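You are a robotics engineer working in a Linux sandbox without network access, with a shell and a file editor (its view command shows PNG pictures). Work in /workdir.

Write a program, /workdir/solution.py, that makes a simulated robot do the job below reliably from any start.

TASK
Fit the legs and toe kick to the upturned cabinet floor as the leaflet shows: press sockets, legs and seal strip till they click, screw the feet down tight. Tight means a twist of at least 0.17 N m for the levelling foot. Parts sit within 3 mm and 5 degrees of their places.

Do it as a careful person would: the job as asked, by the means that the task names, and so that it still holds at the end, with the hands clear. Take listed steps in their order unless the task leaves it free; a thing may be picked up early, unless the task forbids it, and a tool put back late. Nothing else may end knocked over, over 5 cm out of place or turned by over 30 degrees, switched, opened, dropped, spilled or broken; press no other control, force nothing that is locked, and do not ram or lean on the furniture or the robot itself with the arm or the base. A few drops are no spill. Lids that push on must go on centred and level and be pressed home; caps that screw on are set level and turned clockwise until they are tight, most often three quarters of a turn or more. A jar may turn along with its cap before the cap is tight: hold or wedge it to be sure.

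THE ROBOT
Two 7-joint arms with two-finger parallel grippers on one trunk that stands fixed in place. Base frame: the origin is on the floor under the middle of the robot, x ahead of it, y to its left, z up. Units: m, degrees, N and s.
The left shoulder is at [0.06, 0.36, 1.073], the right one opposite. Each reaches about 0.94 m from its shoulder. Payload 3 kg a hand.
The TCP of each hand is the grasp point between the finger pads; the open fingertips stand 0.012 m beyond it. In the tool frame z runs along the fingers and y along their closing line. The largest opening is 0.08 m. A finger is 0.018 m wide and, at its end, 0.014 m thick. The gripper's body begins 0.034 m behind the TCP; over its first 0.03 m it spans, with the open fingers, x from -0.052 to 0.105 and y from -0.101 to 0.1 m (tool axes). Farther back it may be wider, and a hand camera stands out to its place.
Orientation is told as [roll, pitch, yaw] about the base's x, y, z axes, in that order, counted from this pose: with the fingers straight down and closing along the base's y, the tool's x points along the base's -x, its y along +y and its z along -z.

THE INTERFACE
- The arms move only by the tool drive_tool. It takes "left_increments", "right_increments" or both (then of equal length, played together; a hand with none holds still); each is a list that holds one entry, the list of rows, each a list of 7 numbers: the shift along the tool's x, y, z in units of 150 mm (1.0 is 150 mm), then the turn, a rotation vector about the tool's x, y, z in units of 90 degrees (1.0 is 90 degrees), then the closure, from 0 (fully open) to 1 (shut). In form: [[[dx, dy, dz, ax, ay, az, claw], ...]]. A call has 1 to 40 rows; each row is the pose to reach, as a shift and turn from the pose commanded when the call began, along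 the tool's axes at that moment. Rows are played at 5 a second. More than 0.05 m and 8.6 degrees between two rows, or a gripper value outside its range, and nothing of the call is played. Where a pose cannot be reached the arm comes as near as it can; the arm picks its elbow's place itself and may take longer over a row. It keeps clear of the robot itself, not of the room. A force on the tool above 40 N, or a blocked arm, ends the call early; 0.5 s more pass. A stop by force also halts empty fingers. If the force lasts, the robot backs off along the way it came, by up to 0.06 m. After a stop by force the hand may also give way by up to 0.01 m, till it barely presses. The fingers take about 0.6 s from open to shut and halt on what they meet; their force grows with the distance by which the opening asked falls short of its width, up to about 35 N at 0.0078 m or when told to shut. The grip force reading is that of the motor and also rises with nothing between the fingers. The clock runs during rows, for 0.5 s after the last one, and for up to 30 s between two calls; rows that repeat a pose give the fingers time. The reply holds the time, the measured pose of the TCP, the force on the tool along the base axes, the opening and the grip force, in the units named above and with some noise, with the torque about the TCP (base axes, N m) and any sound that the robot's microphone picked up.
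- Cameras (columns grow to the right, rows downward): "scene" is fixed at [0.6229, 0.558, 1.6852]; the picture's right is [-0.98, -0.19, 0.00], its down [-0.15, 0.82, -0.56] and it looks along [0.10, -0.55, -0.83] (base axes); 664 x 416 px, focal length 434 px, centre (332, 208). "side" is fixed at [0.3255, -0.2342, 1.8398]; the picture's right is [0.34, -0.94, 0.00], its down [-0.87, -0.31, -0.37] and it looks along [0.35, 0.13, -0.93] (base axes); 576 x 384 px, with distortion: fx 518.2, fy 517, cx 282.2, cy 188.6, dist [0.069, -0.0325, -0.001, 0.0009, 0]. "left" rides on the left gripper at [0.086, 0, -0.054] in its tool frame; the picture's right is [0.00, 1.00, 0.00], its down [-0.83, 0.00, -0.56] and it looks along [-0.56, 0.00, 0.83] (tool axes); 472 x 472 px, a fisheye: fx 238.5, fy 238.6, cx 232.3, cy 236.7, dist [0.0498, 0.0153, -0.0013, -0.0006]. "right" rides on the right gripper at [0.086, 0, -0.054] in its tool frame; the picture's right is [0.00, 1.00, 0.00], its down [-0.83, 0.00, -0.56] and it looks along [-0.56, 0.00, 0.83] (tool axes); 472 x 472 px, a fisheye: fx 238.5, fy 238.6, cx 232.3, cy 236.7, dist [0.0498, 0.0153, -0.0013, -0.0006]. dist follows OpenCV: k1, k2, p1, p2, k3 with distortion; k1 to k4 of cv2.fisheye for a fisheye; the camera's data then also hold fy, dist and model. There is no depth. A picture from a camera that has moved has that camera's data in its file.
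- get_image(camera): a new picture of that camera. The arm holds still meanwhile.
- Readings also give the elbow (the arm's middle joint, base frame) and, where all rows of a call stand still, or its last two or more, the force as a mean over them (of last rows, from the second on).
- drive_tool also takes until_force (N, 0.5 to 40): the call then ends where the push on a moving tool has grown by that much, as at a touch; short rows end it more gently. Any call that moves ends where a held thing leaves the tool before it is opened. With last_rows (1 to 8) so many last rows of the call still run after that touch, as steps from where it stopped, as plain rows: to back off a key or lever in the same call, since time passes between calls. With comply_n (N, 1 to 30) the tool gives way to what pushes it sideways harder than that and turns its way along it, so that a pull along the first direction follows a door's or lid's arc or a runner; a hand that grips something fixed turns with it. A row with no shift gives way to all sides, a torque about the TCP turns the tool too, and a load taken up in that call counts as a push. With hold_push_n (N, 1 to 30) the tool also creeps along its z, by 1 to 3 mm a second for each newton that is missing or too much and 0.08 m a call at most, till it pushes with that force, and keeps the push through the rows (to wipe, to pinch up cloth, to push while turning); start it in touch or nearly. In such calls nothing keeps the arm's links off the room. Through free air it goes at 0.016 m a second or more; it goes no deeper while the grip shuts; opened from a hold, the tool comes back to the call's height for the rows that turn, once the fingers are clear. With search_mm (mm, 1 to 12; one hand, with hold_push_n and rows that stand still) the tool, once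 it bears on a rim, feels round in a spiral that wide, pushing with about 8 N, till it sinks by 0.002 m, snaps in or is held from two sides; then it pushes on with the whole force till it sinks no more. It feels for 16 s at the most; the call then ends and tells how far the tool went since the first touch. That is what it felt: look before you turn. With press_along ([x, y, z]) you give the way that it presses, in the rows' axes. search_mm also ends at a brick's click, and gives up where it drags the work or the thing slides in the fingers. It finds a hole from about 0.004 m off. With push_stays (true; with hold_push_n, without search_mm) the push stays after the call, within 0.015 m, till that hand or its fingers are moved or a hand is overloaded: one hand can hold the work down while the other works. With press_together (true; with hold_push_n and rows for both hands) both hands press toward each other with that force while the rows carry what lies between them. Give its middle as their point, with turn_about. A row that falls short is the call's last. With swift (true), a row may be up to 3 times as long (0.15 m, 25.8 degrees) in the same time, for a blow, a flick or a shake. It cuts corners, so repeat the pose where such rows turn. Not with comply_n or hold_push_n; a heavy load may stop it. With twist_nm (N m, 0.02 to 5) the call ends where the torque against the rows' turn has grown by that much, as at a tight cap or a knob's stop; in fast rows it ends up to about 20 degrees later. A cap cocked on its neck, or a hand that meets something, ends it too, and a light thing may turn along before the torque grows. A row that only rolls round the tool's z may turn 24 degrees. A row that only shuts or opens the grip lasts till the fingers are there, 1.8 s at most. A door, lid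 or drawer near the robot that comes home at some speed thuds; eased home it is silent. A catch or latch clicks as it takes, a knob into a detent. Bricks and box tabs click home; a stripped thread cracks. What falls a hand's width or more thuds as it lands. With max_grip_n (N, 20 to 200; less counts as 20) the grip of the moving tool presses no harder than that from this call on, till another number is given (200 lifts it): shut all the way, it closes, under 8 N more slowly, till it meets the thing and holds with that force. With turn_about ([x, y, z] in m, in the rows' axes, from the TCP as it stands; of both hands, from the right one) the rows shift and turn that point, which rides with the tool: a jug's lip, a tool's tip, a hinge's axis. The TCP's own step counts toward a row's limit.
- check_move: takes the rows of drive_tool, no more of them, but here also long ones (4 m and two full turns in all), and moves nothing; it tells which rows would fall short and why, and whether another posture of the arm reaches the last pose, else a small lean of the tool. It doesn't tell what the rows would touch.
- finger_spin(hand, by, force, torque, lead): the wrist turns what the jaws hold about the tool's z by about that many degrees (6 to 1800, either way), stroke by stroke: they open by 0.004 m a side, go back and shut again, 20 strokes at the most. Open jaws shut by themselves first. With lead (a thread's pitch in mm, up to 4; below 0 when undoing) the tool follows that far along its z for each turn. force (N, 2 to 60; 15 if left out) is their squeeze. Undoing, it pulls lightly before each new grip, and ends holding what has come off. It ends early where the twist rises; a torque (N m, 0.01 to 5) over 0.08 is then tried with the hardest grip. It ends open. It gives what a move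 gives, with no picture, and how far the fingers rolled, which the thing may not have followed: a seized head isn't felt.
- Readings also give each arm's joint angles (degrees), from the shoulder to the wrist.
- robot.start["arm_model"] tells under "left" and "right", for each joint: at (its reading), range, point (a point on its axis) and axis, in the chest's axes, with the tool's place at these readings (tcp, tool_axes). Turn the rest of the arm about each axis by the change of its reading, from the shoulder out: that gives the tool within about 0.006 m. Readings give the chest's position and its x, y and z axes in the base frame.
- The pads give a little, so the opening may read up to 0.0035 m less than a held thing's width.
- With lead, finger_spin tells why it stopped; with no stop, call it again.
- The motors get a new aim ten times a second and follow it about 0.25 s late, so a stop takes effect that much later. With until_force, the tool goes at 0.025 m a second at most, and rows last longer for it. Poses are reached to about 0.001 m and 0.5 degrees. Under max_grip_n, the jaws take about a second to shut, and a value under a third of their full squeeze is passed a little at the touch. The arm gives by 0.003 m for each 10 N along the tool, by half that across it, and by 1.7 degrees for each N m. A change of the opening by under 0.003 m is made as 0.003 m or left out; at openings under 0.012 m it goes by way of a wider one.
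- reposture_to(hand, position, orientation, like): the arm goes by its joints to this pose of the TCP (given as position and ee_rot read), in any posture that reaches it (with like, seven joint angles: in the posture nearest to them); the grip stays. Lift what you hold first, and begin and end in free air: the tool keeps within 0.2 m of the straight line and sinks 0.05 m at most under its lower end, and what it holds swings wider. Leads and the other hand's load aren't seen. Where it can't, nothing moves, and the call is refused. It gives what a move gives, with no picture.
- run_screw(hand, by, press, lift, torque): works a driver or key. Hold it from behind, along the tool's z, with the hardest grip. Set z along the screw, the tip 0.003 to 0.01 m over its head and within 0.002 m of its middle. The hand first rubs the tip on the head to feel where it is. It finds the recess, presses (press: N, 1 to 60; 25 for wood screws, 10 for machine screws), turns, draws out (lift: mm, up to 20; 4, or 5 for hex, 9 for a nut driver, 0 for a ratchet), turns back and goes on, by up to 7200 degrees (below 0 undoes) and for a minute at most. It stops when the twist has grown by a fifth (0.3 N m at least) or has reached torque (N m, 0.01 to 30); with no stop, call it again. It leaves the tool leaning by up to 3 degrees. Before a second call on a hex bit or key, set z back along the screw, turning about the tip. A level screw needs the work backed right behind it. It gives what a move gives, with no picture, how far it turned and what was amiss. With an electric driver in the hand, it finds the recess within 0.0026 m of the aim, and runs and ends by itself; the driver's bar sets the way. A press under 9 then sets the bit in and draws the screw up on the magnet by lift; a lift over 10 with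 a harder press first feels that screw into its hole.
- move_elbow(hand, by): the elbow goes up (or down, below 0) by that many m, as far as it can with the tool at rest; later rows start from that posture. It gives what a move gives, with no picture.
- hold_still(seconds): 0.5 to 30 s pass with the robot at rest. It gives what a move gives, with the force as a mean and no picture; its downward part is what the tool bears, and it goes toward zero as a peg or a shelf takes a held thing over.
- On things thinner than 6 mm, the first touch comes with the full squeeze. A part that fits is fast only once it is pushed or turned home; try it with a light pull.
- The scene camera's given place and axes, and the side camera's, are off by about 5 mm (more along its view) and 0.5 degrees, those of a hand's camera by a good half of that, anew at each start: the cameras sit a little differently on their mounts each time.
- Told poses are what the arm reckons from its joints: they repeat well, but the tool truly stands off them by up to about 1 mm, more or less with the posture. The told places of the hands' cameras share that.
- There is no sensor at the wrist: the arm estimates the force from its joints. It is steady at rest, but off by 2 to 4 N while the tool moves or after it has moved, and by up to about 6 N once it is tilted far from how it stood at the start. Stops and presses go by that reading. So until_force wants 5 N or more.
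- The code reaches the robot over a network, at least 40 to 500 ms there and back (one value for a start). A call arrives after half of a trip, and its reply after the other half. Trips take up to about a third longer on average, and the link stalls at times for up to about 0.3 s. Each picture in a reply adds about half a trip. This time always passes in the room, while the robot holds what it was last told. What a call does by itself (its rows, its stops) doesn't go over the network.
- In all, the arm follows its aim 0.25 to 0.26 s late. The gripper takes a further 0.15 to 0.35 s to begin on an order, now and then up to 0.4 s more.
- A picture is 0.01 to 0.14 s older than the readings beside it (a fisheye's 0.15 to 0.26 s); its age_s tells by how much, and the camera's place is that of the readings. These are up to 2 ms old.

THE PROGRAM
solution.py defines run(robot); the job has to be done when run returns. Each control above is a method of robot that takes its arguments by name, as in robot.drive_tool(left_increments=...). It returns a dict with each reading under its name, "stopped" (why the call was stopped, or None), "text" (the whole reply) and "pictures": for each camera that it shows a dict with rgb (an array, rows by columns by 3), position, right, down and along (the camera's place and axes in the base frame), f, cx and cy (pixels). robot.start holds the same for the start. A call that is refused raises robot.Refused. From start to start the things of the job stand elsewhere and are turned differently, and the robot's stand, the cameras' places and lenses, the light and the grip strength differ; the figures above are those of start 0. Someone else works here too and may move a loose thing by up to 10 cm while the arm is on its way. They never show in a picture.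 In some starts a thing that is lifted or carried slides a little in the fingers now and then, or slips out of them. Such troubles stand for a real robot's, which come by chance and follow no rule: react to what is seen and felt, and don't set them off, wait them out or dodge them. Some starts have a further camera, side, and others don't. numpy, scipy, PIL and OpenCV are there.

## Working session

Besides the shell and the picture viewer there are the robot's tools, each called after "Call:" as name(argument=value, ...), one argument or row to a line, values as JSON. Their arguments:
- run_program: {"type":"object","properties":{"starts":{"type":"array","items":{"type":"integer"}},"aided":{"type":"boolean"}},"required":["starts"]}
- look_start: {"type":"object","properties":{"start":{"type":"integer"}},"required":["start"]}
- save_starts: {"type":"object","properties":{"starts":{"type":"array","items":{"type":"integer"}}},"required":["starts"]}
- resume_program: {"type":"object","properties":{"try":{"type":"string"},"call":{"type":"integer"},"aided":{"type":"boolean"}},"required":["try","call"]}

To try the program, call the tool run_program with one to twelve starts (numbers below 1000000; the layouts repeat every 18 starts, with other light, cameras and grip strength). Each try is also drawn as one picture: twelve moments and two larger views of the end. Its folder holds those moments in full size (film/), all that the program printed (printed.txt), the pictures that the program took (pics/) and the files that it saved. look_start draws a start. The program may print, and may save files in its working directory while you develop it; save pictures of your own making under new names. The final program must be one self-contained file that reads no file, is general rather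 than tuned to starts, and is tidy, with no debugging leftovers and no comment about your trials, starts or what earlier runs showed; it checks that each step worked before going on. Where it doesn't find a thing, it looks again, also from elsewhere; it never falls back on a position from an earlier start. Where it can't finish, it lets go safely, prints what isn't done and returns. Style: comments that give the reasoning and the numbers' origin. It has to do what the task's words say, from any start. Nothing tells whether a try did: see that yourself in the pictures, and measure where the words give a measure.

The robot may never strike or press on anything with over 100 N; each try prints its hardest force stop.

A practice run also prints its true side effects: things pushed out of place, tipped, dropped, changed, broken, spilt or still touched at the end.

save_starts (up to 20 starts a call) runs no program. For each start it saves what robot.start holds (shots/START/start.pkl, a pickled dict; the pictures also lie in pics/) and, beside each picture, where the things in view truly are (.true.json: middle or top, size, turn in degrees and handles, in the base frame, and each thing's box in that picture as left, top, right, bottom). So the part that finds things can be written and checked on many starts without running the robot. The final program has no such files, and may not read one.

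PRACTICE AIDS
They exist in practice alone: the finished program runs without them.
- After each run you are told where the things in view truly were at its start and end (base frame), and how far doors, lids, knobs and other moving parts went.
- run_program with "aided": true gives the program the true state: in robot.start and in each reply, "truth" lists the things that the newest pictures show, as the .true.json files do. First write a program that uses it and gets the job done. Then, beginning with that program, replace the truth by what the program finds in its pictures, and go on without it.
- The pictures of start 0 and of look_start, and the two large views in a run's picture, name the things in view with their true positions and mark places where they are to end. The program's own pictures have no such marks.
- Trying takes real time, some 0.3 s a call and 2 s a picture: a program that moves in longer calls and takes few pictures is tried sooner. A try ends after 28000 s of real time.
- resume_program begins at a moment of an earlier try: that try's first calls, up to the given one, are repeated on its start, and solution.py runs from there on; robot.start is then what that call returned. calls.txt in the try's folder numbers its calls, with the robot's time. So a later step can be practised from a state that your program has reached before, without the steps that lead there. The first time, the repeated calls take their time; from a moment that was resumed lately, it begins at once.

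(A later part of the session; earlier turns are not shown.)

```bash
cd /workdir/dev; cat src/20_parts.py src/30_vision.py
```

```text
# ---------------------------------------------------------------------------------------------
# The parts, the cabinet floor and the hand. All sizes (mm) are measured from close pictures.
# A part's frame has its origin at the middle of its underside, as it stands when fitted.
# ---------------------------------------------------------------------------------------------
@dataclasses.dataclass(eq=False)
class Kind:
    name: str
    count: int
    solids: list        # the main one comes first
    period: int         # it fits the same after this turn about z; 0: after any turn
    rests: list         # ways to lie on a flat top, as turns; the usual one comes first
    shade: tuple        # least and most brightness, as a share of the bench's
    width: float        # where it is gripped, mm
    handle: float       # height of the pads' middle on it, mm
    seat: float         # height of its origin over the panel once fitted, mm
    entry: float        # how far above that it first meets what takes it, mm

    def at(self, pose):
        return Thing(self.solids, pose, self)

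    def resting(self, rest, x, y, yaw, ground):
        thing = self.at(spin(Z, yaw) @ self.rests[rest])
        return thing.at(shift([x, y, ground] - thing.centre * [1, 1, 0]
                              - thing.heights()[0] * Z) @ thing.pose)


UPRIGHT, ON_SIDE, UPSIDE_DOWN = np.eye(4), spin(Y, 90), spin(Y, 180)
PEGS = list(itertools.product((-16, 16), repeat=2))
CLIP_X, CLIP_Y = 95, 38         # the clips' middles, along the toe kick and off it



def clip(x):
    """One of the toe kick's C-shaped clips, with its stem and its plate."""
    ring = [Solid([(x + r * np.cos(t), CLIP_Y + r * np.sin(t), z) for r in (16.8, 19.7)
                   for t in np.radians([start, start + 19]) for z in (44, 56)])
            for start in range(47, 313, 19)]
    return ring + [box((x - 6, x + 6), (8, 20), (44, 56)), box((x - 19, x + 19), (8, 10), (36, 63))]


SOCKET = Kind('socket', 4, [box(25.2, 25.2, (10.5, 18), 1.4), lathe((20.3, 15), (20.3, 40))]
              + [lathe((3, 0), (4, 2), (4, 11), x=x, y=y, sides=8) for x, y in PEGS],
              period=90, rests=[UPRIGHT], shade=(0, 0.7), width=40.5, handle=30, seat=-10, entry=10)
LEG = Kind('leg', 4, [lathe((14.1, 0), (16.2, 2.1), (16.2, 59.4), (13.4, 62.2)),
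                      lathe((10.7, 61), (10.7, 73), (9.7, 74))],
           period=0, rests=[ON_SIDE], shade=(0.5, 3), width=32, handle=49, seat=8, entry=22)
FOOT = Kind('foot', 4, [lathe((25.4, 19), (25.4, 32)), lathe((14.5, 0), (14.5, 20))],
            period=0, rests=[UPRIGHT], shade=(0, 0.9), width=50, handle=26, seat=70, entry=12)
BOARD = Kind('toe kick', 1, [box(134, 8, (0, 80))] + clip(CLIP_X) + clip(-CLIP_X),
             period=360, rests=[UPRIGHT], shade=(0.3, 5), width=16, handle=63, seat=0, entry=38)
STRIP = Kind('seal strip', 1, [box(134, 10.3, (0, 13)), box(134, 1.5, (12, 21))],
             period=180, rests=[UPRIGHT], shade=(0.4, 4), width=20.5, handle=9, seat=69.5, entry=10.5)
KINDS = [SOCKET, LEG, BOARD, FOOT, STRIP]       # in the leaflet's order

# The panel's frame: origin at the middle of its top, x away from its front edge.
PANEL = [box(125, 134, (-18, 0))]
STATIONS = np.array([(86, 95, 0), (86, -95, 0), (-44, 95, 0), (-44, -95, 0)]) * MM
HOLES = np.array([station + np.array([x, y, 0]) * MM for station in STATIONS for x, y in PEGS])
HOLE = [lathe((4.7, -0.1), (4.7, 0), sides=24)]
CORNER_BLOCKS = [box(sorted((85 * x, 140 * x)), sorted((95 * y, 149 * y)), (-18, -3))
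                 for x in (1, -1) for y in (1, -1)]

# The leaflet's stand is a wedge; its origin is at the middle of its front edge.
LEAFLET = [Solid([(x, y, z) for x, z in ((0, 0), (193, 0), (193, 265)) for y in (-210, 210)])]


@functools.cache
def hand_solids(opening):
    """The hand in the tool frame at an opening in whole mm; its camera sees the first five."""
    half = opening / 2
    solids = []
    for side in (1, -1):
        solids.append(box(9, sorted((side * half, side * (half + 14))), (-5, 12.5)))
        solids.append(Solid([(x, side * (half + y), z) for x in (-11, 11)
                             for y, z in ((0, -5), (14, -5), (27, -20), (27, -34), (0, -34))]))
    body = Solid([(side * x, y, z) for side in (1, -1) for y in (-105, 105)
                  for x, z in ((21, -34), (33, -100))])
    plug, camera, stay = (box((-52, -25), 17, (-80, -45)), box((74, 108), 16, (-85, -48)),
                          box((30, 80), 10, (-100, -70)))
    wrist, knob = lathe((48, -260), (48, -100), sides=16), box(95, 28, (-150, -115))
    return solids + [body, plug, camera, stay, wrist, knob]


# ---------------------------------------------------------------------------------------------
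# Seeing. Parts are found by colour and then measured by fitting their outlines to the edges.
# ---------------------------------------------------------------------------------------------
def sample(image, pixels):
    pixels = pixels.astype(np.float32)
    flat = pixels.reshape(-1, pixels.shape[-2] if pixels.ndim > 2 else 1, 2)
    values = cv2.remap(image, flat, None, cv2.INTER_LINEAR)
    return values.reshape(pixels.shape[:-1] + image.shape[2:])


def ramp(values, zero, one):
    return np.clip((values - zero) / (one - zero), 0, 1)


class View:
    """One picture of a hand's fisheye camera. `mount` corrects the camera's told pose."""

    def __init__(self, picture, mount, tool, opening, drift=0.0):
        axes = np.array([picture['right'], picture['down'], picture['along']]).T
        self.told = shift(np.asarray(picture['position']) - drift)
        self.told[:3, :3] = Rotation.from_matrix(axes).as_matrix()
        self.remount(mount)
        self.focal = np.array([picture['f'], picture['fy']])
        self.middle = np.array([picture['cx'], picture['cy']])
        self.lens = np.r_[picture['dist'][::-1], 1]
        self.rgb = np.asarray(picture['rgb'], np.float32)
        # The body and the fingers hide things; the camera's own housing does not.
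        self.hand = Thing(hand_solids(round(opening / MM))[:5], tool)
        red, green, blue = cv2.split(cv2.GaussianBlur(self.rgb, (0, 0), 0.8))
        self.bright = (red + green + blue) / 3
        # The bench is brown and every part is not. The unequal offsets make black count as cold.
        # The hand's white body, in the picture's last rows, gives the camera's colour cast.
        body = np.s_[-45:-15, 170:300]
        warm = np.log((red + 2) / (blue + 8))
        self.warm = warm - np.median(warm[body])
        brown = self.bright[(self.warm > 0.35) & (self.bright > 15)]
        self.bench_bright = np.median(brown) if len(brown) > 500 else np.median(self.bright) / 2
        tint = np.log((green + 6) ** 2 / (red + 6) / (blue + 6)) / 2
        self.green = ramp(tint - np.median(tint[body]), 0.04, 0.10) * ramp(self.warm, 0.35, 0.2)
        tone = np.log(cv2.GaussianBlur(self.rgb, (0, 0), 0.6) + 12)
        self.tone = np.dstack([tone, 1.5 * (tone[..., 0] - tone[..., 2])])

    def remount(self, mount):
        self.pose = self.told @ nudge(mount)
        self.eye = place(self.pose)

    def pixels(self, points):
        ray = (points - self.eye) @ self.pose[:3, :3]
        off = np.hypot(ray[..., 0], ray[..., 1]) + 1e-12
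        theta = np.arctan2(off, ray[..., 2])
        scale = theta * np.polyval(self.lens, np.minimum(theta, 1.5) ** 2) / off
        return ray[..., :2] * scale[..., None] * self.focal + self.middle

    def shows(self, points, others=()):
        """Which points lie inside the picture's circle and are hidden by nothing."""
        pixels = self.pixels(points)
        size = np.array(self.bright.shape[::-1])
        seen = ((pixels > 4) & (pixels < size - 5)).all(-1)
        seen &= norm((pixels - self.middle) / self.focal) < 1.06
        seen &= self.hand.entry(self.eye, points, 2.5 * MM) > 1
        for other in others:
            seen &= other.entry(self.eye, points, 1.5 * MM) > 1
        return seen

    def onto(self, points, height):
        """Where the rays through the points meet a level plane."""
        rays = points - self.eye
        return self.eye + rays * ((height - self.eye[2]) / np.minimum(rays[..., 2:], -1e-3))


def grid(low, high, height, pitch):
    x, y = np.meshgrid(np.arange(low[0], high[0], pitch), np.arange(low[1], high[1], pitch),
                       indexing='ij')
    return np.dstack([x, y, np.full_like(x, height)])


def find_holes(view, middle, half):
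    """The middles of round dark spots of a peg hole's size (9.4 mm) on a level plane."""
    pitch = 0.5 * MM
    points = grid(middle - half, middle + half, middle[2], pitch)
    flat = sample(view.rgb, view.pixels(points)).mean(2)
    surround = cv2.morphologyEx(cv2.GaussianBlur(flat, (0, 0), 1.5), cv2.MORPH_CLOSE,
                                cv2.getStructuringElement(cv2.MORPH_ELLIPSE, (33, 33)))
    dark = 1 - flat / (surround + 1)
    _, labels, stats, _ = cv2.connectedComponentsWithStats((dark > 0.4).astype(np.uint8))
    holes = []
    for label, (left, top, width, height, area) in enumerate(stats):
        if 13 <= min(width, height) and max(width, height) <= 24 and area > 0.62 * width * height:
            near = np.s_[max(top - 3, 0):top + height + 3, max(left - 3, 0):left + width + 3]
            weight = ramp(dark[near], 0.2, 0.6)
            weight *= cv2.dilate((labels[near] == label).astype(np.uint8), np.ones((5, 5)))
            holes.append(np.tensordot(weight, points[near], 2) / weight.sum())
    holes = np.reshape(holes, (-1, 3))
    return holes[view.shows(holes)]


def pair_holes(holes, panel, within):
    """The holes that belong to the panel's pattern, and their numbers in it."""
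    apart = norm(holes[:, None, :2] - apply(panel, HOLES)[:, :2])
    known = apart.min(1) < within
    return holes[known], apart.argmin(1)[known]


def match_panel(holes):
    """The pose of the panel, front toward the robot, that explains most holes, and how many."""
    best = None, 0
    for hole, mine, yaw in itertools.product(holes, HOLES, range(-30, 31, 2)):
        panel = shift(hole) @ spin(Z, yaw) @ shift(-mine)
        count = len(set(pair_holes(holes, panel, 6 * MM)[1]))
        if count > best[1]:
            best = panel, count
    return best


def calibrate(views, panel, height=None):
    """The camera's mount and the panel's pose that together explain the holes in all views."""
    sightings = []
    for view in views:
        holes, numbers = pair_holes(find_holes(view, place(panel), 0.17), panel, 13 * MM)
        sightings.append((view, view.pixels(holes), HOLES[numbers]))

    def moved(x):
        rise = x[8] if height is None else height - panel[2, 3]
        return shift([x[6], x[7], rise]) @ panel @ spin(Z, x[9])

    def misfit(x):
        errors = []
        for view, pixels, holes in sightings:
            view.remount(x[:6])
            errors.append(view.pixels(apply(moved(x), holes)) - pixels)
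        return np.concatenate(errors).ravel()

    if sum(len(pixels) >= 8 for _, pixels, _ in sightings) < 3:
        return None
    best = least_squares(misfit, np.zeros(10), x_scale=[MM] * 3 + [0.2] * 3 + [MM] * 3 + [0.2],
                         loss='soft_l1', f_scale=0.3)
    return (best.x[:6], moved(best.x)) if np.median(abs(misfit(best.x))) < 0.3 else None


def edge_offsets(view, things, others, window):
    """For points on the things' outlines: how far off (pixels) the picture has its edge."""
    rims = []
    for thing in things:
        spacing = max(norm(thing.centre - view.eye) / view.focal[0] * 3, thing.radius / 40)
        points, out = thing.outline(view.eye, spacing)
        seen = view.shows(points, [other for other in (*things, *others) if other is not thing])
        rims.append((points[seen], out[seen], len(points)))
    points, out = (np.concatenate([rim[i] for rim in rims]) for i in (0, 1))
    pixels = view.pixels(points)
    lens = np.stack([view.pixels(points + 1e-5 * axis) - pixels for axis in (X, Y, Z)], -1) / 1e-5
    along = np.einsum('nij,nj->ni', lens, np.cross(out, unit(points - view.eye)))
    normal = unit(along[:, ::-1] * [1, -1])
    rate = np.einsum('ni,nij->nj', normal, lens)        # pixels along the normal per metre moved
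    reach = np.maximum(window * norm(rate), 1.5)[:, None]
    steps = np.arange(-14, 14.1, 0.5)
    profile = sample(view.tone, pixels[:, None] + steps[:, None] * normal[:, None])
    slope = norm(profile[:, 2:] - profile[:, :-2])
    steps = steps[1:-1]
    peak = (slope[:, 1:-1] >= slope[:, :-2]) & (slope[:, 1:-1] > slope[:, 2:])
    # Glints and shadows make edges too; the step from a part to the brown bench counts extra.
    warming = np.clip(profile[:, 4:, 3] - profile[:, :-4, 3], 0, 0.6)
    near = np.maximum(1 - (steps[1:-1] / reach / 1.3) ** 2, 0)
    merit = (np.minimum(slope[:, 1:-1], 0.5) + warming) * peak * near
    best = merit.argmax(1) + 1
    before, top, after = (slope[np.arange(len(best)), best + i] for i in (-1, 0, 1))
    offset = steps[best] + 0.25 * (before - after) / np.minimum(before - 2 * top + after, -1e-6)
    weight = ramp(top, 0.06, 0.2) * (merit.max(1, initial=0) > 0)
    return points, rate, offset, weight, sum(rim[2] for rim in rims)


class Fit:
    """Moves a rigid group of things till their outlines lie on the edges in the views.

    `doubt` says how far (three shifts, three turns, in the pose `axes`) they may be off.
    """

    def __init__(self, views, things, doubt, axes, others=(), windows=(5, 4, 3, 2, 1.2, 0.8)):
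        doubt, step = np.asarray(doubt, float), np.zeros(6)
        for window in windows:
            self.motion = axes @ nudge(step) @ inverse(axes)
            now = [thing.at(self.motion @ thing.pose) for thing in things]
            found = [edge_offsets(view, now, others, window * MM) for view in views]
            points, rate, offset, weight = (np.concatenate(c) for c in list(zip(*found))[:4])
            lever = np.cross(points - place(axes), rate)
            slopes = np.c_[rate @ axes[:3, :3], np.radians(lever @ axes[:3, :3])] * doubt
            so_far = np.divide(step, doubt, out=np.zeros(6), where=doubt > 0)
            change = np.zeros(6)
            scale = np.maximum(window * MM * norm(rate), 1.0)
            for tighten in (1, 0.6, 0.4, 0.3):
                # Neighbouring points err together, so each counts as good to a pixel only.
                trust = weight / (1 + ((offset - slopes @ change) / (scale * tighten)) ** 2) ** 2
                normal = slopes.T @ (slopes * trust[:, None]) + np.eye(6)
                change = np.linalg.solve(normal, slopes.T @ (trust * offset) - so_far)
            step = step + change * doubt
        self.step = step
        self.motion = axes @ nudge(step) @ inverse(axes)
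        self.spread = np.sqrt(np.diag(np.linalg.inv(normal))) * doubt
        self.seen = len(points) / sum(count for *_, count in found)
        self.support = (weight * (abs(offset - slopes @ change) < 1.0)).sum() / max(len(points), 1)
        self.residual = offset - slopes @ change, weight, points


def fit_resting(views, thing, others, doubt=10 * MM):
    """Measures a thing that rests on something level: it can only slide and turn."""
    upright_round = thing.kind and thing.kind.period == 0 and abs(thing.pose[2, 2]) > 0.9
    fit = Fit(views, [thing], [doubt, doubt, 0, 0, 0, 0 if upright_round else 15],
              shift(thing.centre), others)
    return thing.at(fit.motion @ thing.pose), fit
```

```bash
cd /workdir/dev; cat src/35_search.py src/40_arm.py
```

```text
class Bench:
    """The bench top: its height, its front, back and right edges, and the panel lying on it."""

    def __init__(self, panel, views):
        self.panel, self.height = panel, panel[2, 3] - 18 * MM
        points = grid(place(panel) - 0.7, place(panel) + 0.7, self.height, 5 * MM)
        brown = np.any([(sample(view.warm, view.pixels(points)) > 0.3) & view.shows(points)
                        for view in views], axis=0).astype(np.uint8)
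        brown = cv2.morphologyEx(brown, cv2.MORPH_OPEN, np.ones((5, 5)))    # drops the floor's print
        rows, columns = (np.flatnonzero(count > 0.25 * count.max())
                         for count in (brown.sum(1), brown.sum(0)))
        self.low, self.high = points[rows[0], columns[0], :2], points[rows[-1], columns[-1], :2]

    def on_panel(self, points, margin=0.0):
        local = apply(inverse(self.panel), points)[..., :2]
        return (abs(local) < PANEL[0].corners.max(0)[:2] + margin).all(-1)

    def holds(self, points, margin=0.0):
        return ((points[..., :2] > self.low + margin) & (points[..., :2] < self.high - margin)).all(-1)

    def foreground(self, view, points):
        """+1 where a thing hides the bench or the panel, -1 where none does, 0 if unknown."""
        pixels = view.pixels(points)
        warm, bright = sample(view.warm, pixels), sample(view.bright, pixels)
        seen = view.shows(points) & self.holds(view.onto(points, self.height))
        thing = ramp(warm, 0.35, 0.15)
        over = seen & self.on_panel(view.onto(points, self.panel[2, 3]))
        if over.sum() > 100:    # the panel is white: things on it are darker or bluer
            darker = ramp(bright / np.percentile(bright[over], 70), 0.55, 0.35)
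            bluer = ramp(warm - np.median(warm[over]), -0.10, -0.18)
            thing = np.where(over, np.maximum(darker, bluer), thing)
        return (2 * thing - 1) * seen


def candidates(view, model, area, bench):
    """Rough poses at which the model's silhouette is filled and the band round it is not."""
    long = model.radius > 0.1
    pitch, step = (3.5 * MM, 3) if long else (2 * MM, 15)
    tile = 40       # cells; a silhouette changes little within a tile
    half = int(model.radius * 1.45 / pitch) + 8
    level = model.centre[2]
    points = grid(area[0] - half * pitch, area[1] + (half + tile) * pitch, level, pitch)
    if model.kind is BOARD:
        image = (2 * sample(view.green, view.pixels(points)) - 1) * view.shows(points)
    else:
        image = bench.foreground(view, points)
    image = image.astype(np.float32)
    period = 180 if long else (model.kind.period or step) if abs(model.pose[2, 2]) > 0.9 else 360
    band = cv2.getStructuringElement(cv2.MORPH_ELLIPSE, (7, 7))
    cells = np.indices((2 * half + 1, 2 * half + 1)).transpose(1, 2, 0)
    found = []
    for i, j in itertools.product(*(range(0, int(n) + 1, tile) for n in (area[1] - area[0]) / pitch)):
        patch = image[i:i + tile + 2 * half, j:j + tile + 2 * half]
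        if (patch[half - 6:6 - half, half - 6:6 - half] > 0.5).sum() < 20:
            continue
        middle = points[i + half + tile // 2, j + half + tile // 2] * [1, 1, 0]
        scores, poses = [], []
        for yaw in range(0, period, step):
            poses.append(shift(middle) @ spin(Z, yaw) @ model.pose)
            inside = np.zeros(cells.shape[:2], np.uint8)
            for solid in model.solids[:2]:
                flat = (view.onto(apply(poses[-1], solid.corners), level) - middle) / pitch + half
                hull = cv2.convexHull((flat[:, 1::-1] * 8).round().astype(np.int32))
                cv2.fillConvexPoly(inside, hull, 1, shift=3)
            around, inside = cv2.dilate(inside, band) - inside, cv2.erode(inside, band[2:5, 2:5])
            if long and inside.any():   # only the ends tell where it lies along its length
                along = abs((cells - cells[inside > 0].mean(0)) @ spin(Z, yaw)[:2, 0])
                ends = 1 + 4 * (along > along[inside > 0].max() - 3)
                inside, around = inside * ends, around * ends
            template = inside / max(inside.sum(), 1) - 0.7 * around / max(around.sum(), 1)
            scores.append(cv2.matchTemplate(patch, template.astype(np.float32), cv2.TM_CCORR))
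        best, turn = np.max(scores, 0), np.argmax(scores, 0)
        for a, b in zip(*np.nonzero((best >= cv2.dilate(best, np.ones((11, 11)))) & (best > 0.9))):
            offset = np.array([a - tile // 2, b - tile // 2, 0]) * pitch
            found.append((best[a, b], model.at(shift(offset) @ poses[turn[a, b]])))
    kept = []
    for _, thing in sorted(found, key=lambda entry: -entry[0]):
        if all(norm(thing.centre - other.centre) > 0.015 for other in kept):
            kept.append(thing)
    return kept


def lookalikes(thing):
    """The thing, and the same turned end for end where a silhouette hardly tells them apart."""
    if thing.kind not in (LEG, BOARD):
        return [thing]
    middle = apply(thing.pose, thing.solids[0].centre if thing.kind is BOARD else thing.local_centre)
    return [thing, thing.at(spin(Z, 180, middle) @ thing.pose)]


def shade_fits(view, thing, others):
    """Whether the thing's pixels have its kind's colour: not the bench's, and black or grey."""
    core = thing.core()
    core = core[view.shows(core, others)]
    if len(core) < 10:
        return False
    share = np.median(sample(view.bright, view.pixels(core))) / view.bench_bright
    green, warm = sample(view.green, view.pixels(core)).mean(), sample(view.warm, view.pixels(core))
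    return (thing.kind.shade[0] <= share <= thing.kind.shade[1]
            and np.percentile(warm, 70) < 0.25 and (thing.kind is not LEG or np.median(warm) < -0.06)
            and (green > 0.5) == (thing.kind is BOARD))


def judge(views, thing, others):
    """The thing as the best view measures it, and how well the views bear it out (0 to 1)."""
    fits = []
    for view in views:
        if view.shows(apply(thing.pose, thing.solids[0].corners), others).mean() > 0.2:
            fitted, fit = fit_resting([view], thing, others)
            if fit.seen > 0.4 and shade_fits(view, fitted, others):
                pinned = fit.spread[:2].max() < 1.5 * MM    # a long part's end is among the edges
                fits.append((fit.seen ** 3 / norm(thing.centre - view.eye) ** 2, pinned,
                             fit.support, fitted))
    if not any(pinned for _, pinned, _, _ in fits):
        return thing, 0.0
    weights, pinned, supports, things = zip(*fits)
    best = np.argmax(np.prod([weights, pinned, supports], axis=0))
    return things[best], np.average(supports, weights=weights)


def overlap(a, b):
    """Whether the two would fill the same space."""
    return (norm(a.centre - b.centre) < a.radius + b.radius
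            and min(a.gap(b.core(), 0), b.gap(a.core(), 0)) < -MM)


def find_parts(views, models, area, bench, known):
    """All things like the models within the area (two corners) that are not among the known."""
    found = []
    # Tall things first, since they hide the others.
    for group in ([m for m in models if m.kind is BOARD], [m for m in models if m.kind is not BOARD]):
        before, rough = known + found, []
        for model, view in itertools.product(group, views):
            free = [thing for thing in candidates(view, model, area, bench)
                    if bench.holds(thing.centre, -0.01) and shade_fits(view, thing, before)
                    and not any(overlap(thing, other) for other in before)]
            for thing in free[:3 if model.radius > 0.1 else 8]:
                rough += lookalikes(fit_resting([view], thing, before)[0])
        judged = [judge(views, thing, before) for thing in rough]
        for thing, support in sorted(judged, key=lambda entry: -entry[1]):
            if support > 0.55 and not any(overlap(thing, other) for other in known + found):
                thing.support = support
                found.append(thing)
    return found


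def find_leaflet(views, bench):
    """The leaflet's stand, from the white patch that it makes on the bench behind the panel."""
    best, best_support = None, 0.3
    for behind, aside in itertools.product((0.14, 0.16, 0.18), np.arange(-0.06, 0.121, 0.02)):
        stand = Thing(LEAFLET, bench.panel @ shift([behind, aside, -18 * MM]))
        fit = Fit(views, [stand], [0.02, 0.02, 0, 0, 0, 1], shift(stand.centre), windows=(12, 8, 4, 3))
        if fit.support > best_support:
            best, best_support = stand.at(fit.motion @ stand.pose), fit.support
    if best: best.support = best_support
    return best


def find_clutter(views, bench, known):
    """Points filling whatever else stands on the bench: no view sees bare bench through them."""
    levels, below = [], True
    for height in (8, 16, 30, 45, 60):
        points = grid(bench.low, bench.high, bench.height + height * MM, 6 * MM)
        votes = np.array([bench.foreground(view, points) for view in views])
        for view, vote in zip(views, votes):
            for thing in known:
                hidden = vote > 0
                vote[hidden] = np.where(thing.entry(view.eye, points[hidden], 8 * MM) < 9, -1, 1)
        filled = below & (votes >= 0).all(0) & ((votes > 0).sum(0) >= 2)
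        below = cv2.morphologyEx(filled.astype(np.uint8), cv2.MORPH_OPEN, np.ones((2, 2))) > 0
        levels.append(points[below])
    return np.concatenate(levels)


# ---------------------------------------------------------------------------------------------
# Moving an arm.
# ---------------------------------------------------------------------------------------------
class Trouble(Exception):
    """A step went wrong in a way that a new look and another attempt may mend."""


DOWN = np.diag([-1.0, 1.0, -1.0, 1.0])      # the tool with its fingers straight down
CAMERA = np.array([0.086, 0, -0.054])       # the hand's camera, in the tool frame
FINGERTIP = 12 * MM                         # beyond the TCP
PAD = 3.75 * MM                             # a pad's middle, beyond the TCP
OPEN = 0.08


def tool(yaw, pitch=0, roll=0):
    return spin(Z, yaw) @ spin(Y, pitch) @ spin(X, roll) @ DOWN


def lean_and_yaw(pose):
    """The tool's orientation as a turn about the vertical and then a lean (rotation vector)."""
    lean = swing(-Z, pose[:3, 2])
    return rotation_vector(lean), bearing(lean[:3, :3].T @ -pose[:3, 0])


def apart(a, b):
    """How far two poses are from each other, in metres and in degrees."""
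    return norm(place(a) - place(b)), norm(rotation_vector(inverse(a) @ b))


class Arm:
    def __init__(self, robot, readings, name):
        self.robot, self.readings, self.name = robot, readings, name
        self.side = 1 if name == 'left' else -1
        self.shoulder = np.array(readings['chest position']) + [0.06, 0.36 * self.side, 0]
        self.mount = np.zeros(6)        # where its camera truly sits, from the told pose
        self.drift = np.zeros(3)        # where this arm reads a point, from where the right one does
        self.held = None                # the part in the fingers, posed in the tool frame
        self.heard = ''
        self.aim, self.closure = self.pose, 1 - min(self.opening / OPEN, 1)

    def reading(self, name):
        return self.readings[f'{self.name}_{name}']

    @property
    def pose(self):
        return shift(self.reading('position') - self.drift) @ tool(*self.reading('ee_rot')[::-1])

    @property
    def opening(self):
        return self.reading('opening')

    @property
    def load(self):
        """The held part where it is in the room."""
        return self.held.at(self.pose @ self.held.pose)

    def mid_yaw(self, point):
        """The yaw at which the last joint is in the middle of its range of 164 degrees each way."""
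        return bearing(point - self.shoulder) - 45 * self.side

    def stretch(self, pose):
        """Shoulder to wrist; the wrist is 0.207 m behind the TCP and 0.088 m aside."""
        wrist = place(pose) - 0.207 * pose[:3, 2] - self.shoulder
        along = wrist @ pose[:3, 2]
        return np.hypot(norm(wrist - along * pose[:3, 2]) - 0.088, along)

    def strain(self, pose):
        """0 for an easy pose, more toward the arm's limits (0.719 m straight), infinite beyond."""
        stretch = self.stretch(pose)
        if stretch > 0.708:
            return np.inf
        twist = abs(wrap(lean_and_yaw(pose)[1] - self.mid_yaw(place(pose))))
        if twist > 152:
            return np.inf
        return 15 * ramp(stretch, 0.68, 0.708) + 10 * ramp(twist, 110, 152) + twist / 60

    def path(self, waypoints, pace=0.04, start=None):
        """Poses a row apart. The yaw always goes the way round that the last joint allows."""
        poses = []
        for a, b in itertools.pairwise([self.aim if start is None else start, *waypoints]):
            ends = []
            for pose in (a, b):
                lean, yaw = lean_and_yaw(pose)
                mid = self.mid_yaw(place(pose))
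                ends.append(np.r_[place(pose), lean, mid + wrap(yaw - mid)])
            change = ends[1] - ends[0]
            turn = np.hypot(norm(change[3:6]), change[6])
            count = int(max(norm(change[:3]) / pace, turn / 6.8)) + 1
            for row in np.linspace(*ends, count + 1)[1:]:
                poses.append(nudge(row[:6]) @ tool(row[6]))
        return poses

    def drive(self, poses, **options):
        """Plays the poses, in as many calls as it takes. Returns why it was stopped, or None."""
        while poses:
            steps = [inverse(self.aim) @ pose for pose in poses[:40]]
            turns = [rotation_vector(step) for step in steps]
            count = next((i for i, turn in enumerate(turns) if norm(turn) > 165), len(steps))
            rows = [[*(place(step) / 0.15).tolist(), *(turn / 90).tolist(), float(self.closure)]
                    for step, turn in zip(steps[:count], turns)]
            reply = self.robot.drive_tool(**{self.name + '_increments': [rows]}, **options)
            self.readings.update(reply)
            self.heard += ' ' + str(reply.get('heard', ''))
            # Rows count from the commanded pose. The arm lands some 0.4 mm off it at random, so
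            # it is tracked, and taken from the readings where the robot has changed it.
            goal, poses = poses[count - 1], poses[count:]
            error = inverse(goal) @ self.pose
            if reply['stopped'] or 'hold_push_n' in options or norm(place(error)) > 2 * MM:
                self.aim = self.pose
            else:
                self.aim = goal @ nudge(0.3 * np.r_[place(error), rotation_vector(error)])
            if self.held and self.opening < self.held.pinched - 8 * MM:
                name, self.held = self.held.kind.name, None
                raise Trouble(f'the {name} slipped out of the {self.name} hand')
            if reply['stopped']:
                return reply['stopped']
        return None

    def move(self, *waypoints, pace=0.04):
        """Through free air; the last pose is repeated so that the arm stands still for a picture."""
        poses = self.path(waypoints, pace)
        stopped = self.drive(poses + poses[-1:])
        distance, turn = apart(self.pose, waypoints[-1])
        if stopped or distance > 5 * MM or turn > 4:
            raise Trouble(f'the {self.name} arm did not get there ({stopped or "out of reach"})')

    def feel(self, *waypoints, pace=0.002, force=6):
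        """Moves till there or till it touches something; returns how far short it stopped."""
        self.drive(self.path(waypoints, pace), until_force=force)
        return apart(self.pose, waypoints[-1])[0]

    def press(self, poses, force, **options):
        """Plays the poses while pushing straight down."""
        down = (self.aim[:3, :3].T @ -Z).tolist()
        return self.drive(poses, hold_push_n=force, press_along=down, **options)

    def jaws(self, opening, **options):
        self.closure = 1 - opening / OPEN
        if opening > 0:
            self.held = None
        self.drive([self.aim] * (1 if opening > 0 else 2), **options)

    def look(self):
        picture = self.robot.get_image(camera=self.name)['pictures'][self.name]
        return View(picture, self.mount, self.pose, self.opening, self.drift)
```

```bash
cd /workdir/dev; cat src/50_world.py; cat t10.py
```

```text
# ---------------------------------------------------------------------------------------------
# What stands where, and which hand poses that leaves free.
# ---------------------------------------------------------------------------------------------
HOVER = 0.06        # a hand looks at a part from this far back along its fingers
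LEAST_ROOM = 3 * MM


@dataclasses.dataclass(eq=False)
class Grasp:
    arm: Arm
    thing: Thing
    pose: np.ndarray    # of the tool
    width: float
    cost: float

    @property
    def opening(self):
        """7 mm of play for each finger."""
        return min(self.width + 14 * MM, OPEN)

    @property
    def held(self):
        return self.thing.at(inverse(self.pose) @ self.thing.pose)


def backed(pose, distance):
    return pose @ shift(-distance * Z)


def raised(pose, height):
    return shift(height * Z) @ pose


def is_upright(thing):
    return thing.pose[2, 2] > 0.95


def grasps(arm, thing):
    """The ways within the arm's reach to take a resting part, cheapest first."""
    kind, axis = thing.kind, thing.pose[:3, 2]
    handle, width = apply(thing.pose, kind.handle * MM * Z), kind.width * MM
    heading = bearing(thing.pose[:, 0])
    # Each option: the pads' middle, the tool's yaws and rolls, the width, and a cost.
    if kind in (BOARD, STRIP):
        options = [(handle, (heading, heading + 180), (0,), width, 0)]
    elif abs(axis[2]) > 0.95:
        options = [(handle, heading + np.arange(0, 360, 15), (0,), width, 0)]
    else:
        across = bearing(axis) + np.array([0, 180])
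        options = [(handle, across, (0,), width, 0)]
        if kind is LEG:     # near its plain end, which leaves room for the other hand; or endwise
            options = [(apply(thing.pose, 16 * MM * Z), across, (0, -10, 10), width, 0),
                       (thing.centre, across, (0, -10, 10), width, 10),
                       (thing.centre, across + 90, (0,), 74 * MM, 45)]
    # The fingertips must stay off the ground, and off a socket's plate.
    floor = thing.heights()[0] + (20 * MM if kind is SOCKET and is_upright(thing) else 2 * MM)
    found = []
    for point, yaws, rolls, width, cost in options:
        for yaw, roll, pitch in itertools.product(yaws, rolls, range(-50, 51, 5)):
            pose = shift(point) @ tool(yaw, pitch, roll) @ shift(-PAD * Z)
            grasp = Grasp(arm, thing, pose, width, cost + abs(pitch) + 2 * abs(roll))
            tips = [(x, y * (grasp.opening / 2 + 14 * MM), FINGERTIP)
                    for x in (-9 * MM, 9 * MM) for y in (-1, 1)]
            lift = max(floor - apply(pose, tips)[:, 2].min(), 0)
            grasp.pose = raised(pose, lift)
            grasp.cost += arm.strain(grasp.pose) + lift / MM
            if lift < 6 * MM and grasp.cost < np.inf:
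                found.append(grasp)
    return sorted(found, key=lambda grasp: grasp.cost)


class World:
    def __init__(self, bench, leaflet):
        self.bench, self.leaflet = bench, leaflet
        self.clutter = np.empty((0, 3))
        self.loose = []
        self.fitted = {}        # (kind, station): the part, posed in the panel's frame

    @property
    def panel(self):
        return self.bench.panel

    def assembly(self, keys=None):
        return [part.at(self.panel @ part.pose) for key, part in self.fitted.items()
                if keys is None or key in keys]

    def fixtures(self):
        return [Thing(PANEL, self.panel), self.leaflet] + self.assembly()

    def missing(self):
        """The kinds of which not all parts are accounted for."""
        known = [thing.kind for thing in self.loose + list(self.fitted.values())]
        return [kind for kind in KINDS if known.count(kind) < kind.count]

    def seat(self, kind, station):
        """Where the part belongs, in the panel's frame. Toe kick and strip have no station."""
        if station is not None:
            return shift(STATIONS[station] + kind.seat * MM * Z)
        in_front = STATIONS[2:].mean(0) - CLIP_Y * MM * X
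        return shift(in_front + kind.seat * MM * Z) @ spin(Z, -90)

    def cloud(self, without=None):
        """Points on everything that a hand could meet. The panel's lie 3 mm low, so that a part
        or a fingertip may come down on it."""
        parts = [thing for thing in self.loose + self.assembly() if thing is not without]
        return np.concatenate([self.clutter, self.leaflet.skin(8 * MM),
                               Thing(PANEL + CORNER_BLOCKS, raised(self.panel, -3 * MM)).skin(8 * MM)]
                              + [thing.skin(5 * MM) for thing in parts])

    def room(self, poses, opening, cloud, held=None, enough=0.015):
        """The least distance of the hand, and of what it holds, from anything, up to `enough`."""
        solids = hand_solids(round(opening / MM))
        hand, body = Thing(solids, np.eye(4)), Thing(solids[4:], np.eye(4))
        for pose in poses:
            corners = apply(pose, body.corners)
            # One wall stands at the bench's back edge, another 0.1 m beyond its right edge.
            enough = min(enough, corners[:, 2].min() - self.bench.height - 5 * MM,
                         self.bench.high[0] - corners[:, 0].max(),
                         corners[:, 1].min() - self.bench.low[1] + 0.1)
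            enough = hand.at(pose).gap(cloud, enough)
            if held:
                enough = held.at(pose @ held.pose).gap(cloud, enough)
            if enough < LEAST_ROOM:
                break
        return enough

    def crowding(self, pose, opening, cloud):
        """A cost for coming to the pose along the fingers and leaving upward; infinite if blocked."""
        way = [backed(pose, d) for d in (0, 0.015, 0.035, HOVER)] + [raised(pose, h) for h in (0.025, 0.05)]
        room = self.room(way, opening, cloud, enough=0.012)
        return np.inf if room < LEAST_ROOM else 3 * (0.012 - room) / MM

    def free_grasps(self, arm, thing):
        """Those grasps that meet nothing on the way, with their full cost, roughly cheapest first."""
        cloud, own = self.cloud(without=thing), thing.skin(3 * MM)
        for grasp in grasps(arm, thing):
            if Thing(hand_solids(round(grasp.opening / MM)), grasp.pose).gap(own, 0.01) > 0.5 * MM:
                grasp.cost += self.crowding(grasp.pose, grasp.opening, cloud)
                if grasp.cost < np.inf:
                    yield grasp

    def seatings(self, arm, held, station, cloud):
        """For each turn of the part that fits, clockwise in order: its cost and the tool's pose."""
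        kind, seat = held.kind, self.panel @ self.seat(held.kind, station)
        for turn in range(0, -360, -(kind.period or 15)):
            pose = seat @ spin(Z, turn) @ inverse(held.pose)
            tilt = angle(pose[:3, 2], -Z)
            cost = arm.strain(pose) + arm.strain(raised(pose, 0.05)) + tilt if tilt < 32 else np.inf
            if cost < np.inf:
                cost += self.crowding(pose, kind.width * MM + 14 * MM, cloud)
            yield cost, pose

    def best_seating(self, arm, held, station, cloud):
        """The cost and pose to fit the held part with, and for a foot the degrees of a stroke."""
        options = list(self.seatings(arm, held, station, cloud))
        if held.kind is not FOOT:
            return *min(options, key=lambda option: option[0]), 0
        best = np.inf, None, 0
        for first, (cost, pose) in enumerate(options):
            ahead = [cost < np.inf for cost, _ in options[first:] + options[:first]] + [False]
            span = 15 * (ahead.index(False) - 1)
            if span >= 45 and 3000 / span + cost / 10 < best[0]:
                best = 3000 / span + cost / 10, pose, span
        return best

    def spots(self, kind, near, without=None):
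        """Flat, roomy places to lay a part on, the nearest to a point first."""
        radius = 0.045
        points = grid(self.bench.low, self.bench.high, self.bench.height, 0.02).reshape(-1, 3)
        points = points[self.bench.holds(points, radius + 0.02)]
        on_panel = self.bench.on_panel(points, -radius)
        on_panel &= norm(points[:, None, :2] - apply(self.panel, STATIONS)[:, :2]).min(1) > 0.065
        points[on_panel, 2] = self.panel[2, 3]
        points = points[(on_panel & (kind is SOCKET)) | ~self.bench.on_panel(points, radius + 0.02)]
        cloud = self.cloud(without)
        standing = cloud[~self.bench.on_panel(cloud, 0.02) | (cloud[:, 2] > self.panel[2, 3])]
        room = cKDTree(standing[:, :2]).query(points[:, :2])[0]
        cost = norm((points - near)[:, :2]) + 3 * np.maximum(0.08 - room, 0)
        return [points[i] for i in np.argsort(cost) if room[i] > radius + 0.01]

    def layings(self, arm, held, opening, spots, cloud, rest=0):
        """Tool poses that set the held part down in that way of resting, by spot, easiest first."""
        for spot in spots:
            options = []
            for yaw in range(0, 360, 15):
                pose = held.kind.resting(rest, spot[0], spot[1], yaw, spot[2]).pose
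                if held.kind is LEG and abs(pose[2, 2]) < 0.5:      # roll it till the jaws are level
                    jaws = held.pose[1, :3]
                    if abs(jaws[2]) < 0.5:
                        pose = pose @ spin(Z, 180 - bearing(-held.pose[2, :3] * [-1, -1, 1]))
                pose = pose @ inverse(held.pose)
                if pose[2, 2] < -0.5:
                    options.append((arm.strain(pose), pose))
            for cost, pose in sorted(options, key=lambda option: option[0]):
                if (cost < np.inf and self.crowding(pose, opening, cloud) < np.inf
                        and held.at(pose @ held.pose).gap(cloud, 0.01) > 2 * MM):
                    yield pose
from lib import *
import time
cal=pickle.load(open('cal005.pkl','rb'))
ims=[]
for s in (0,5,8,15,16,30):
    d=f'../runs/005_start{s}/'
    tr=pickle.load(open(d+'truth.pkl','rb'))
    tr=list(tr.values()) if isinstance(tr,dict) else tr
    things=[x for x in map(from_truth,tr) if x]
    t0=time.time(); AV=[oldview(d+f'sur_{h}{i}.pkl',cal[s,h][0]) for i in range(2) for h in 'lr']; bench=Bench(cal[s,'r'][1],AV); lf=find_leaflet(AV,bench); print(s,bench.low,bench.high,lf and (lf.centre*1000,lf.support),time.time()-t0)
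    for h,kinds,area in (('l',[SOCKET,LEG,FOOT],np.array([[-0.2,0.12],[0.35,0.55]])),('r',[SOCKET,LEG,FOOT,BOARD,STRIP],np.array([[-0.2,-0.5],[0.35,-0.12]]))):
        V=[oldview(d+f'sur_{h}{i}.pkl',cal[s,h][0]) for i in range(2)]; pan=cal[s,h][1]
        t0=time.time()
        F=find_parts(V,[k.resting(0,0,0,0,pan[2,3]-0.018) for k in kinds],area+place(pan)[:2],bench,[Thing(PANEL,pan),lf])
        out=[]
        for f in F:
            c=[t for t in things if t.kind is f.kind and norm(t.centre-f.centre)<0.012]
            if c: 
                ey=wrap(bearing(f.pose[:,2 if f.kind is LEG else 0])-bearing(c[0].pose[:,2 if f.kind is LEG else 0]),f.kind.period or 360) if f.kind is not FOOT else 0
                out.append(f'{f.kind.name[:4]} {f.support:.2f} {norm((c[0].centre-f.centre)[:2])*1000:.1f} {ey:.0f}')
            else: out.append(f'FALSE {f.kind.name} {f.support:.2f} {f.centre}')
        miss=[(t.kind.name,t.centre) for t in things if (t.centre[1]>-0.1)==(h=='l') and not any(t.kind is f.kind and norm(t.centre-f.centre)<0.012 for f in F)]
        print(s,h,f'{time.time()-t0:.1f}s',' | '.join(out),'MISS' if miss else '',miss or '')
        ims.append(draw(V[0],F+[lf],1))
montage(ims,4)
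```

View /workdir/start0/pics/000_scene.png

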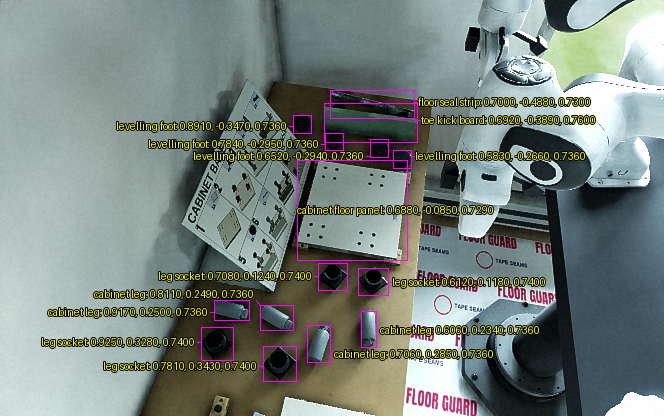

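```bash
cd /workdir/dev; cat base1.py; cat e13.py; ls ../runs; ls ../shots | head -30; cat ../shots/0/*scene*.true.json 2>/dev/null | head -50; ls ../shots/0 ../shots/0/pics
```

```text
import numpy as np, cv2, pickle
from scipy.spatial.transform import Rotation as Rot
DOWN = np.diag([-1.0, 1.0, -1.0]); UP=np.array([0,0,1.0])
def turn(axis, deg): return Rot.from_rotvec(np.asarray(axis,float)*np.radians(deg)).as_matrix()
def tool(yaw, pitch=0.0, roll=0.0): return Rot.from_euler('xyz',[roll,pitch,yaw],degrees=True).as_matrix()@DOWN
def wrap(a,period=360.0): return (a+period/2)%period-period/2
def swing_twist(R):
    axis=np.cross(-UP,R[:,2]); s=np.linalg.norm(axis)
    swing=axis/max(s,1e-9)*np.arctan2(s,-R[2,2])
    M=Rot.from_rotvec(-swing).as_matrix()@R@DOWN
    return swing,np.degrees(np.arctan2(M[1,0],M[0,0]))
CAM=np.array([0.086,0,-0.054])
class Arm:
    def __init__(s, robot, hand, world):
        s.robot, s.hand, s.w = robot, hand, world
        s.side=1 if hand=='left' else -1
        s.shoulder=np.array([0.06,0.36*s.side,1.073])
        s.claw = min(1,max(0,1-s.get('opening')/0.08))
    def get(s,k): return s.w['last'][s.hand+'_'+k]
    @property
    def p(s): return np.array(s.get('position'))
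    @property
    def R(s): return tool(*s.get('ee_rot')[::-1])
    def az(s,p): return np.degrees(np.arctan2(p[1]-s.shoulder[1],p[0]-s.shoulder[0]))
    def unwrap(s,p,yaw):
        mid=s.az(p)-45*s.side
        return mid+wrap(yaw-mid)
    def path(s,pts,step=0.04,astep=7.5):
        p,R=s.p,s.R; out=[]
        for q,Q in pts:
            q=np.array(q,float)
            (s0,y0),(s1,y1)=swing_twist(R),swing_twist(Q)
            y0,y1=s.unwrap(p,y0),s.unwrap(q,y1)
            ang=np.hypot(np.degrees(np.linalg.norm(s1-s0)),y1-y0)*1.1
            n=max(1,int(np.ceil(max(np.linalg.norm(q-p)/step,ang/astep))))
            for t in np.arange(1,n+1)/n:
                out.append((p+(q-p)*t,Rot.from_rotvec(s0+(s1-s0)*t).as_matrix()@tool(y0+(y1-y0)*t)))
            p,R=q,Q
        return out
    def rows(s,poses):
        p0,R0=s.p,s.R
        return [[float(x) for x in (*(R0.T@(p-p0)/0.15),*(Rot.from_matrix(R0.T@R).as_rotvec()/(np.pi/2)),s.claw)] for p,R in poses]
    def play(s, rows, **kw):
        r=s.robot.drive_tool(**{s.hand+'_increments':[rows]},**kw)
        s.w['last']=r
        return r
    def go(s,pts,step=0.04,astep=7.5,rest=1,**kw):
        poses=s.path(pts,step,astep); poses+=[poses[-1]]*rest
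        while poses:
            rows=s.rows(poses[:40])
            n=next((i for i,r in enumerate(rows) if np.linalg.norm(r[3:6])>1.85),len(rows))
            r=s.play(rows[:n],**kw); poses=poses[n:]
            if r['stopped']: break
        return r
    def move(s,p,R=None,**kw): return s.go([(p,s.R if R is None else R)],**kw)
    def grip(s,opening,n=1,**kw):
        s.claw=float(1-opening/0.08)
        return s.play([[0,0,0,0,0,0,s.claw]]*n,**kw)
    def look(s,name=None):
        r=s.robot.get_image(camera=s.hand)
        pic=r['pictures'][s.hand]
        if name: pickle.dump((pic,s.p,s.R,s.get('opening'),r.get('truth')),open(name+'.pkl','wb'))
        s.truth=r.get('truth')
        return pic
    def show(s,tag=''):
        r=s.w['last']
        print(tag,s.hand,r['time_s'],s.p,s.get('ee_rot'),'F',s.get('force'),'T',s.get('wrist_torque'),'o',s.get('opening'),s.get('finger_force'),'STOP '+r['stopped'] if r['stopped'] else '',{k:v for k,v in r.items() if not k.startswith(('left','right','chest','time','text','stopped','pictures','truth'))} or '')
    def reach(s,p,R):
        b=p-0.207*R[:,2]-s.shoulder; h=b@R[:,2]
        return np.hypot(np.linalg.norm(b-h*R[:,2])-0.088,h)
def tx(r): 
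    print('   |',' / '.join(l for l in r['text'].split('\n') if not l.startswith(('left_','right_','chest','time_s')) and 'joints allow' not in l))
def still(A,n): return [[0,0,0,0,0,0,A.claw]]*n
def down(A): return [float(x) for x in A.R.T@[0,0,-1]]
def run(robot):
    w={'last':robot.start}
    L=Arm(robot,'left',w); Rr=Arm(robot,'right',w)
    def aim(A,c,yaw,pitch,roll,dist):
        R=tool(yaw,pitch,roll); look=R@np.array([-0.56,0,0.83])
        return np.array(c)-dist*look-R@CAM,R
    C=np.array([0.709,-0.085,0.738])
    for A,O,park in ((Rr,L,[0.5,0.35,1.05]),(L,Rr,[0.5,-0.4,1.05])):
        O.move(park,tool(0))
        s=A.side
        for i,(d,yaw,pitch,dist) in enumerate([((-0.03,-0.07*s),0,10,0.26),((-0.03,0.07*s),0,10,0.26),((-0.05,0.02*s),-70*s,10,0.22),((-0.03,0.03*s),50*s,10,0.22),((0.03,0.03*s),-10*s,0,0.2),((-0.03,0.03*s),-150*s,15,0.24)]):
            p,R=aim(A,C+[*d,0],yaw,pitch,0,dist); A.move(p,R); A.look(f'cal_{A.hand[0]}{i}'); print(A.reach(p,R))
        for name,c in ((('socket',[0.708,0.124,0.74]),('leg',[0.606,0.234,0.736])) if A is L else (('foot',[0.652,-0.294,0.736]),)):
            for i,(yaw,pitch,dist) in enumerate([(0,0,0.145),(0,-15,0.16),(-60,-10,0.16),(-100,10,0.14),(-170,15,0.14),(40,-5,0.15),(90,10,0.14),(0,25,0.14)]):
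                p,R=aim(A,c,yaw*s,pitch,0,dist); p[2]=max(p[2],0.79 if A is L else 0.825); A.move(p,R); A.look(f'{name}{i}')
        A.move(A.p+[0,0,0.15])
002_start2
003_start2
004_start0
005_start0
005_start15
005_start16
005_start30
005_start5
005_start8
006_start0
007_start0
008_start0
009_start0
010_start0
011_start0
012_start0
013_start0
014_start0
015_start0
016_start0
017_start0
0
1
10
11
12
13
14
15
16
17
2
3
4
5
6
7
8
9
../shots/0:
pics
start.pkl

../shots/0/pics:
000_left.json
000_left.png
000_left.true.json
000_right.json
000_right.png
000_right.true.json
000_scene.json
000_scene.png
000_scene.true.json
000_side.json
000_side.png
000_side.true.json
```

```bash
cd /workdir/dev; grep -l "sur_" e*.py | head; grep -h -B6 "sur_" e*.py | head -20; grep -h "hold_push_n" e*.py | cut -c1-220; grep -h -i "snap" ../runs/*/printed.txt | cut -c1-260 | head -12; python3 --version
```

```text
e4.py
    note(Rr)
    P=[t for t in T.values() if t['name']=='cabinet floor panel']
    C=np.array(P[0]['centre'] if P else [0.688,-0.085,0.729])+[0.01,0,0.009]
    for k,(d,r,p,y) in enumerate([(0.22,0,0,-70),(0.2,0,-25,0),(0.22,0,5,30),(0.22,0,0,110)]):
        view(Rr,C,d,tool(y,p,r),f'cal_r{k}')
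    for k,x in enumerate([-0.03,0.12]):
        Rr.move(C+[x,-0.29,0.25],tool(0,10 if k==0 else 0)); Rr.look(f'sur_r{k}'); note(Rr)
--
            A.look(f'pre_{t["name"].split()[-1]}{j}')
    pre(Rr,['levelling foot'],2); pre(Rr,['toe kick board'],1); pre(Rr,['floor seal strip'],1)
    Rr.go([([*Rr.p[:2],0.95],Rr.R),([0.45,-0.4,1.05],tool(0))])
    for k,(d,r,p,y) in enumerate([(0.22,0,-10,-120),(0.2,0,-30,-35),(0.24,0,-5,-35),(0.22,-15,0,50)]):
        view(L,C,d,tool(y,p,r),f'cal_l{k}')
    for k,x in enumerate([-0.03,0.12]):
        L.move(C+[x,0.32,0.25],tool(0,10 if k==0 else 0)); L.look(f'sur_l{k}'); note(L)
        r=Rr.play([[0,0,0,0,0,a/90,Rr.claw] for a in (5,10,15,20,25,30,30,30)],hold_push_n=6,twist_nm=0.6); Rr.show(f't{i}')
        r=Rr.play([[0,0,0,0,0,a/90,Rr.claw] for a in (5,10,15,15,15)],hold_push_n=4); Rr.show(f't{i}')
        r=Rr.play(still(Rr,6),hold_push_n=f); Rr.show(f'p{f}')
    r=L.play([[0,0,0,0,0,0,L.claw]]*10,hold_push_n=15); L.show('p15'); tx(r)
    r=L.play([[0,0,0,0,0,0,L.claw]]*10,hold_push_n=30); L.show('p30'); tx(r)
            L.play(still(L,10),hold_push_n=30); L.show('p30')
    Rr.play(still(Rr,10),hold_push_n=30,press_along=down(Rr)); Rr.show('p30')
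        r=Rr.play(still(Rr,10),hold_push_n=30,press_along=down(Rr),search_mm=4); Rr.show('p30'); tx(r)
        r=Rr.play(still(Rr,10),hold_push_n=30,press_along=down(Rr),search_mm=4); Rr.show('p30'); tx(r)
    r=Rr.play(still(Rr,10),hold_push_n=15); Rr.show('p15')
        r=Rr.play(still(Rr,10),hold_push_n=30,press_along=down(Rr),search_mm=4); Rr.show('p30'); tx(r)
    r=Rr.play(still(Rr,10),hold_push_n=15); Rr.show('p15')
        r=Rr.play([[0,0,0,0,0,a/90,Rr.claw] for a in (5,10,15,20,20)],hold_push_n=6,twist_nm=0.2); Rr.show(f't{i}')
p30 left 29.5 [0.6445 0.0092 0.7593] [-0.1, -0.4, 0.1] F [-12.1, 6.5, 27.8] T [0.1, -0.21, 0.21] o 0.039 34.6  {'heard': 'snap'}
   | left joints allow a turn about the tool's z of: [270.0, -110.0] / heard: snap
touch left 13.6 [0.6436 0.0096 0.7591] [0.0, -0.1, -0.2] F [-1.9, -0.9, 0.7] T [-0.02, -0.24, 0.12] o 0.039 35.3 STOP stopped in row 2 (left hand): the force on the tool changed by as much as was asked; the commanded pose now lies on the row's line, as far alo
p30 right 51.4 [ 0.6444 -0.181   0.7612] [0.3, -14.9, 0.0] F [-9.3, -2.6, 22.1] T [-0.05, -0.05, 0.19] o 0.041 34.9  {'heard': 'snap'}
p30 right 96.8 [0.6456 0.0096 0.7971] [0.1, -14.9, 20.1] F [-0.8, 0.0, 4.3] T [-0.24, 0.13, 0.17] o 0.032 35.7 STOP stopped in row 10 (right hand): it sank and bears again, or is held from two sides; the commanded pose is now the measured one {'the right tool 
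   | the right tool went since the first touch: [0.0005, 0.0019, -0.0219] / heard: snap / stopped in row 10 (right hand): it sank and bears again, or is held from two sides; the commanded pose is now the measured one
p30 right 151.1 [ 0.6462 -0.1805  0.7962] [0.2, -15.8, 19.8] F [-4.2, -1.1, 3.6] T [-0.03, -0.02, 0.26] o 0.032 34.6 STOP stopped in row 10 (right hand): it sank and bears again, or is held from two sides; the commanded pose is now the measured one {'the right
   | the right tool went since the first touch: [0.002, 0.002, -0.0223] / heard: snap / stopped in row 10 (right hand): it sank and bears again, or is held from two sides; the commanded pose is now the measured one
p25 right 365.4 [ 0.606  -0.0858  0.8229] [0.0, 0.1, 89.8] F [-9.9, -1.7, 26.0] T [-0.42, 0.18, 0.31] o 0.0203 35.0  {'heard': 'snap'}
Python 3.13.15
```

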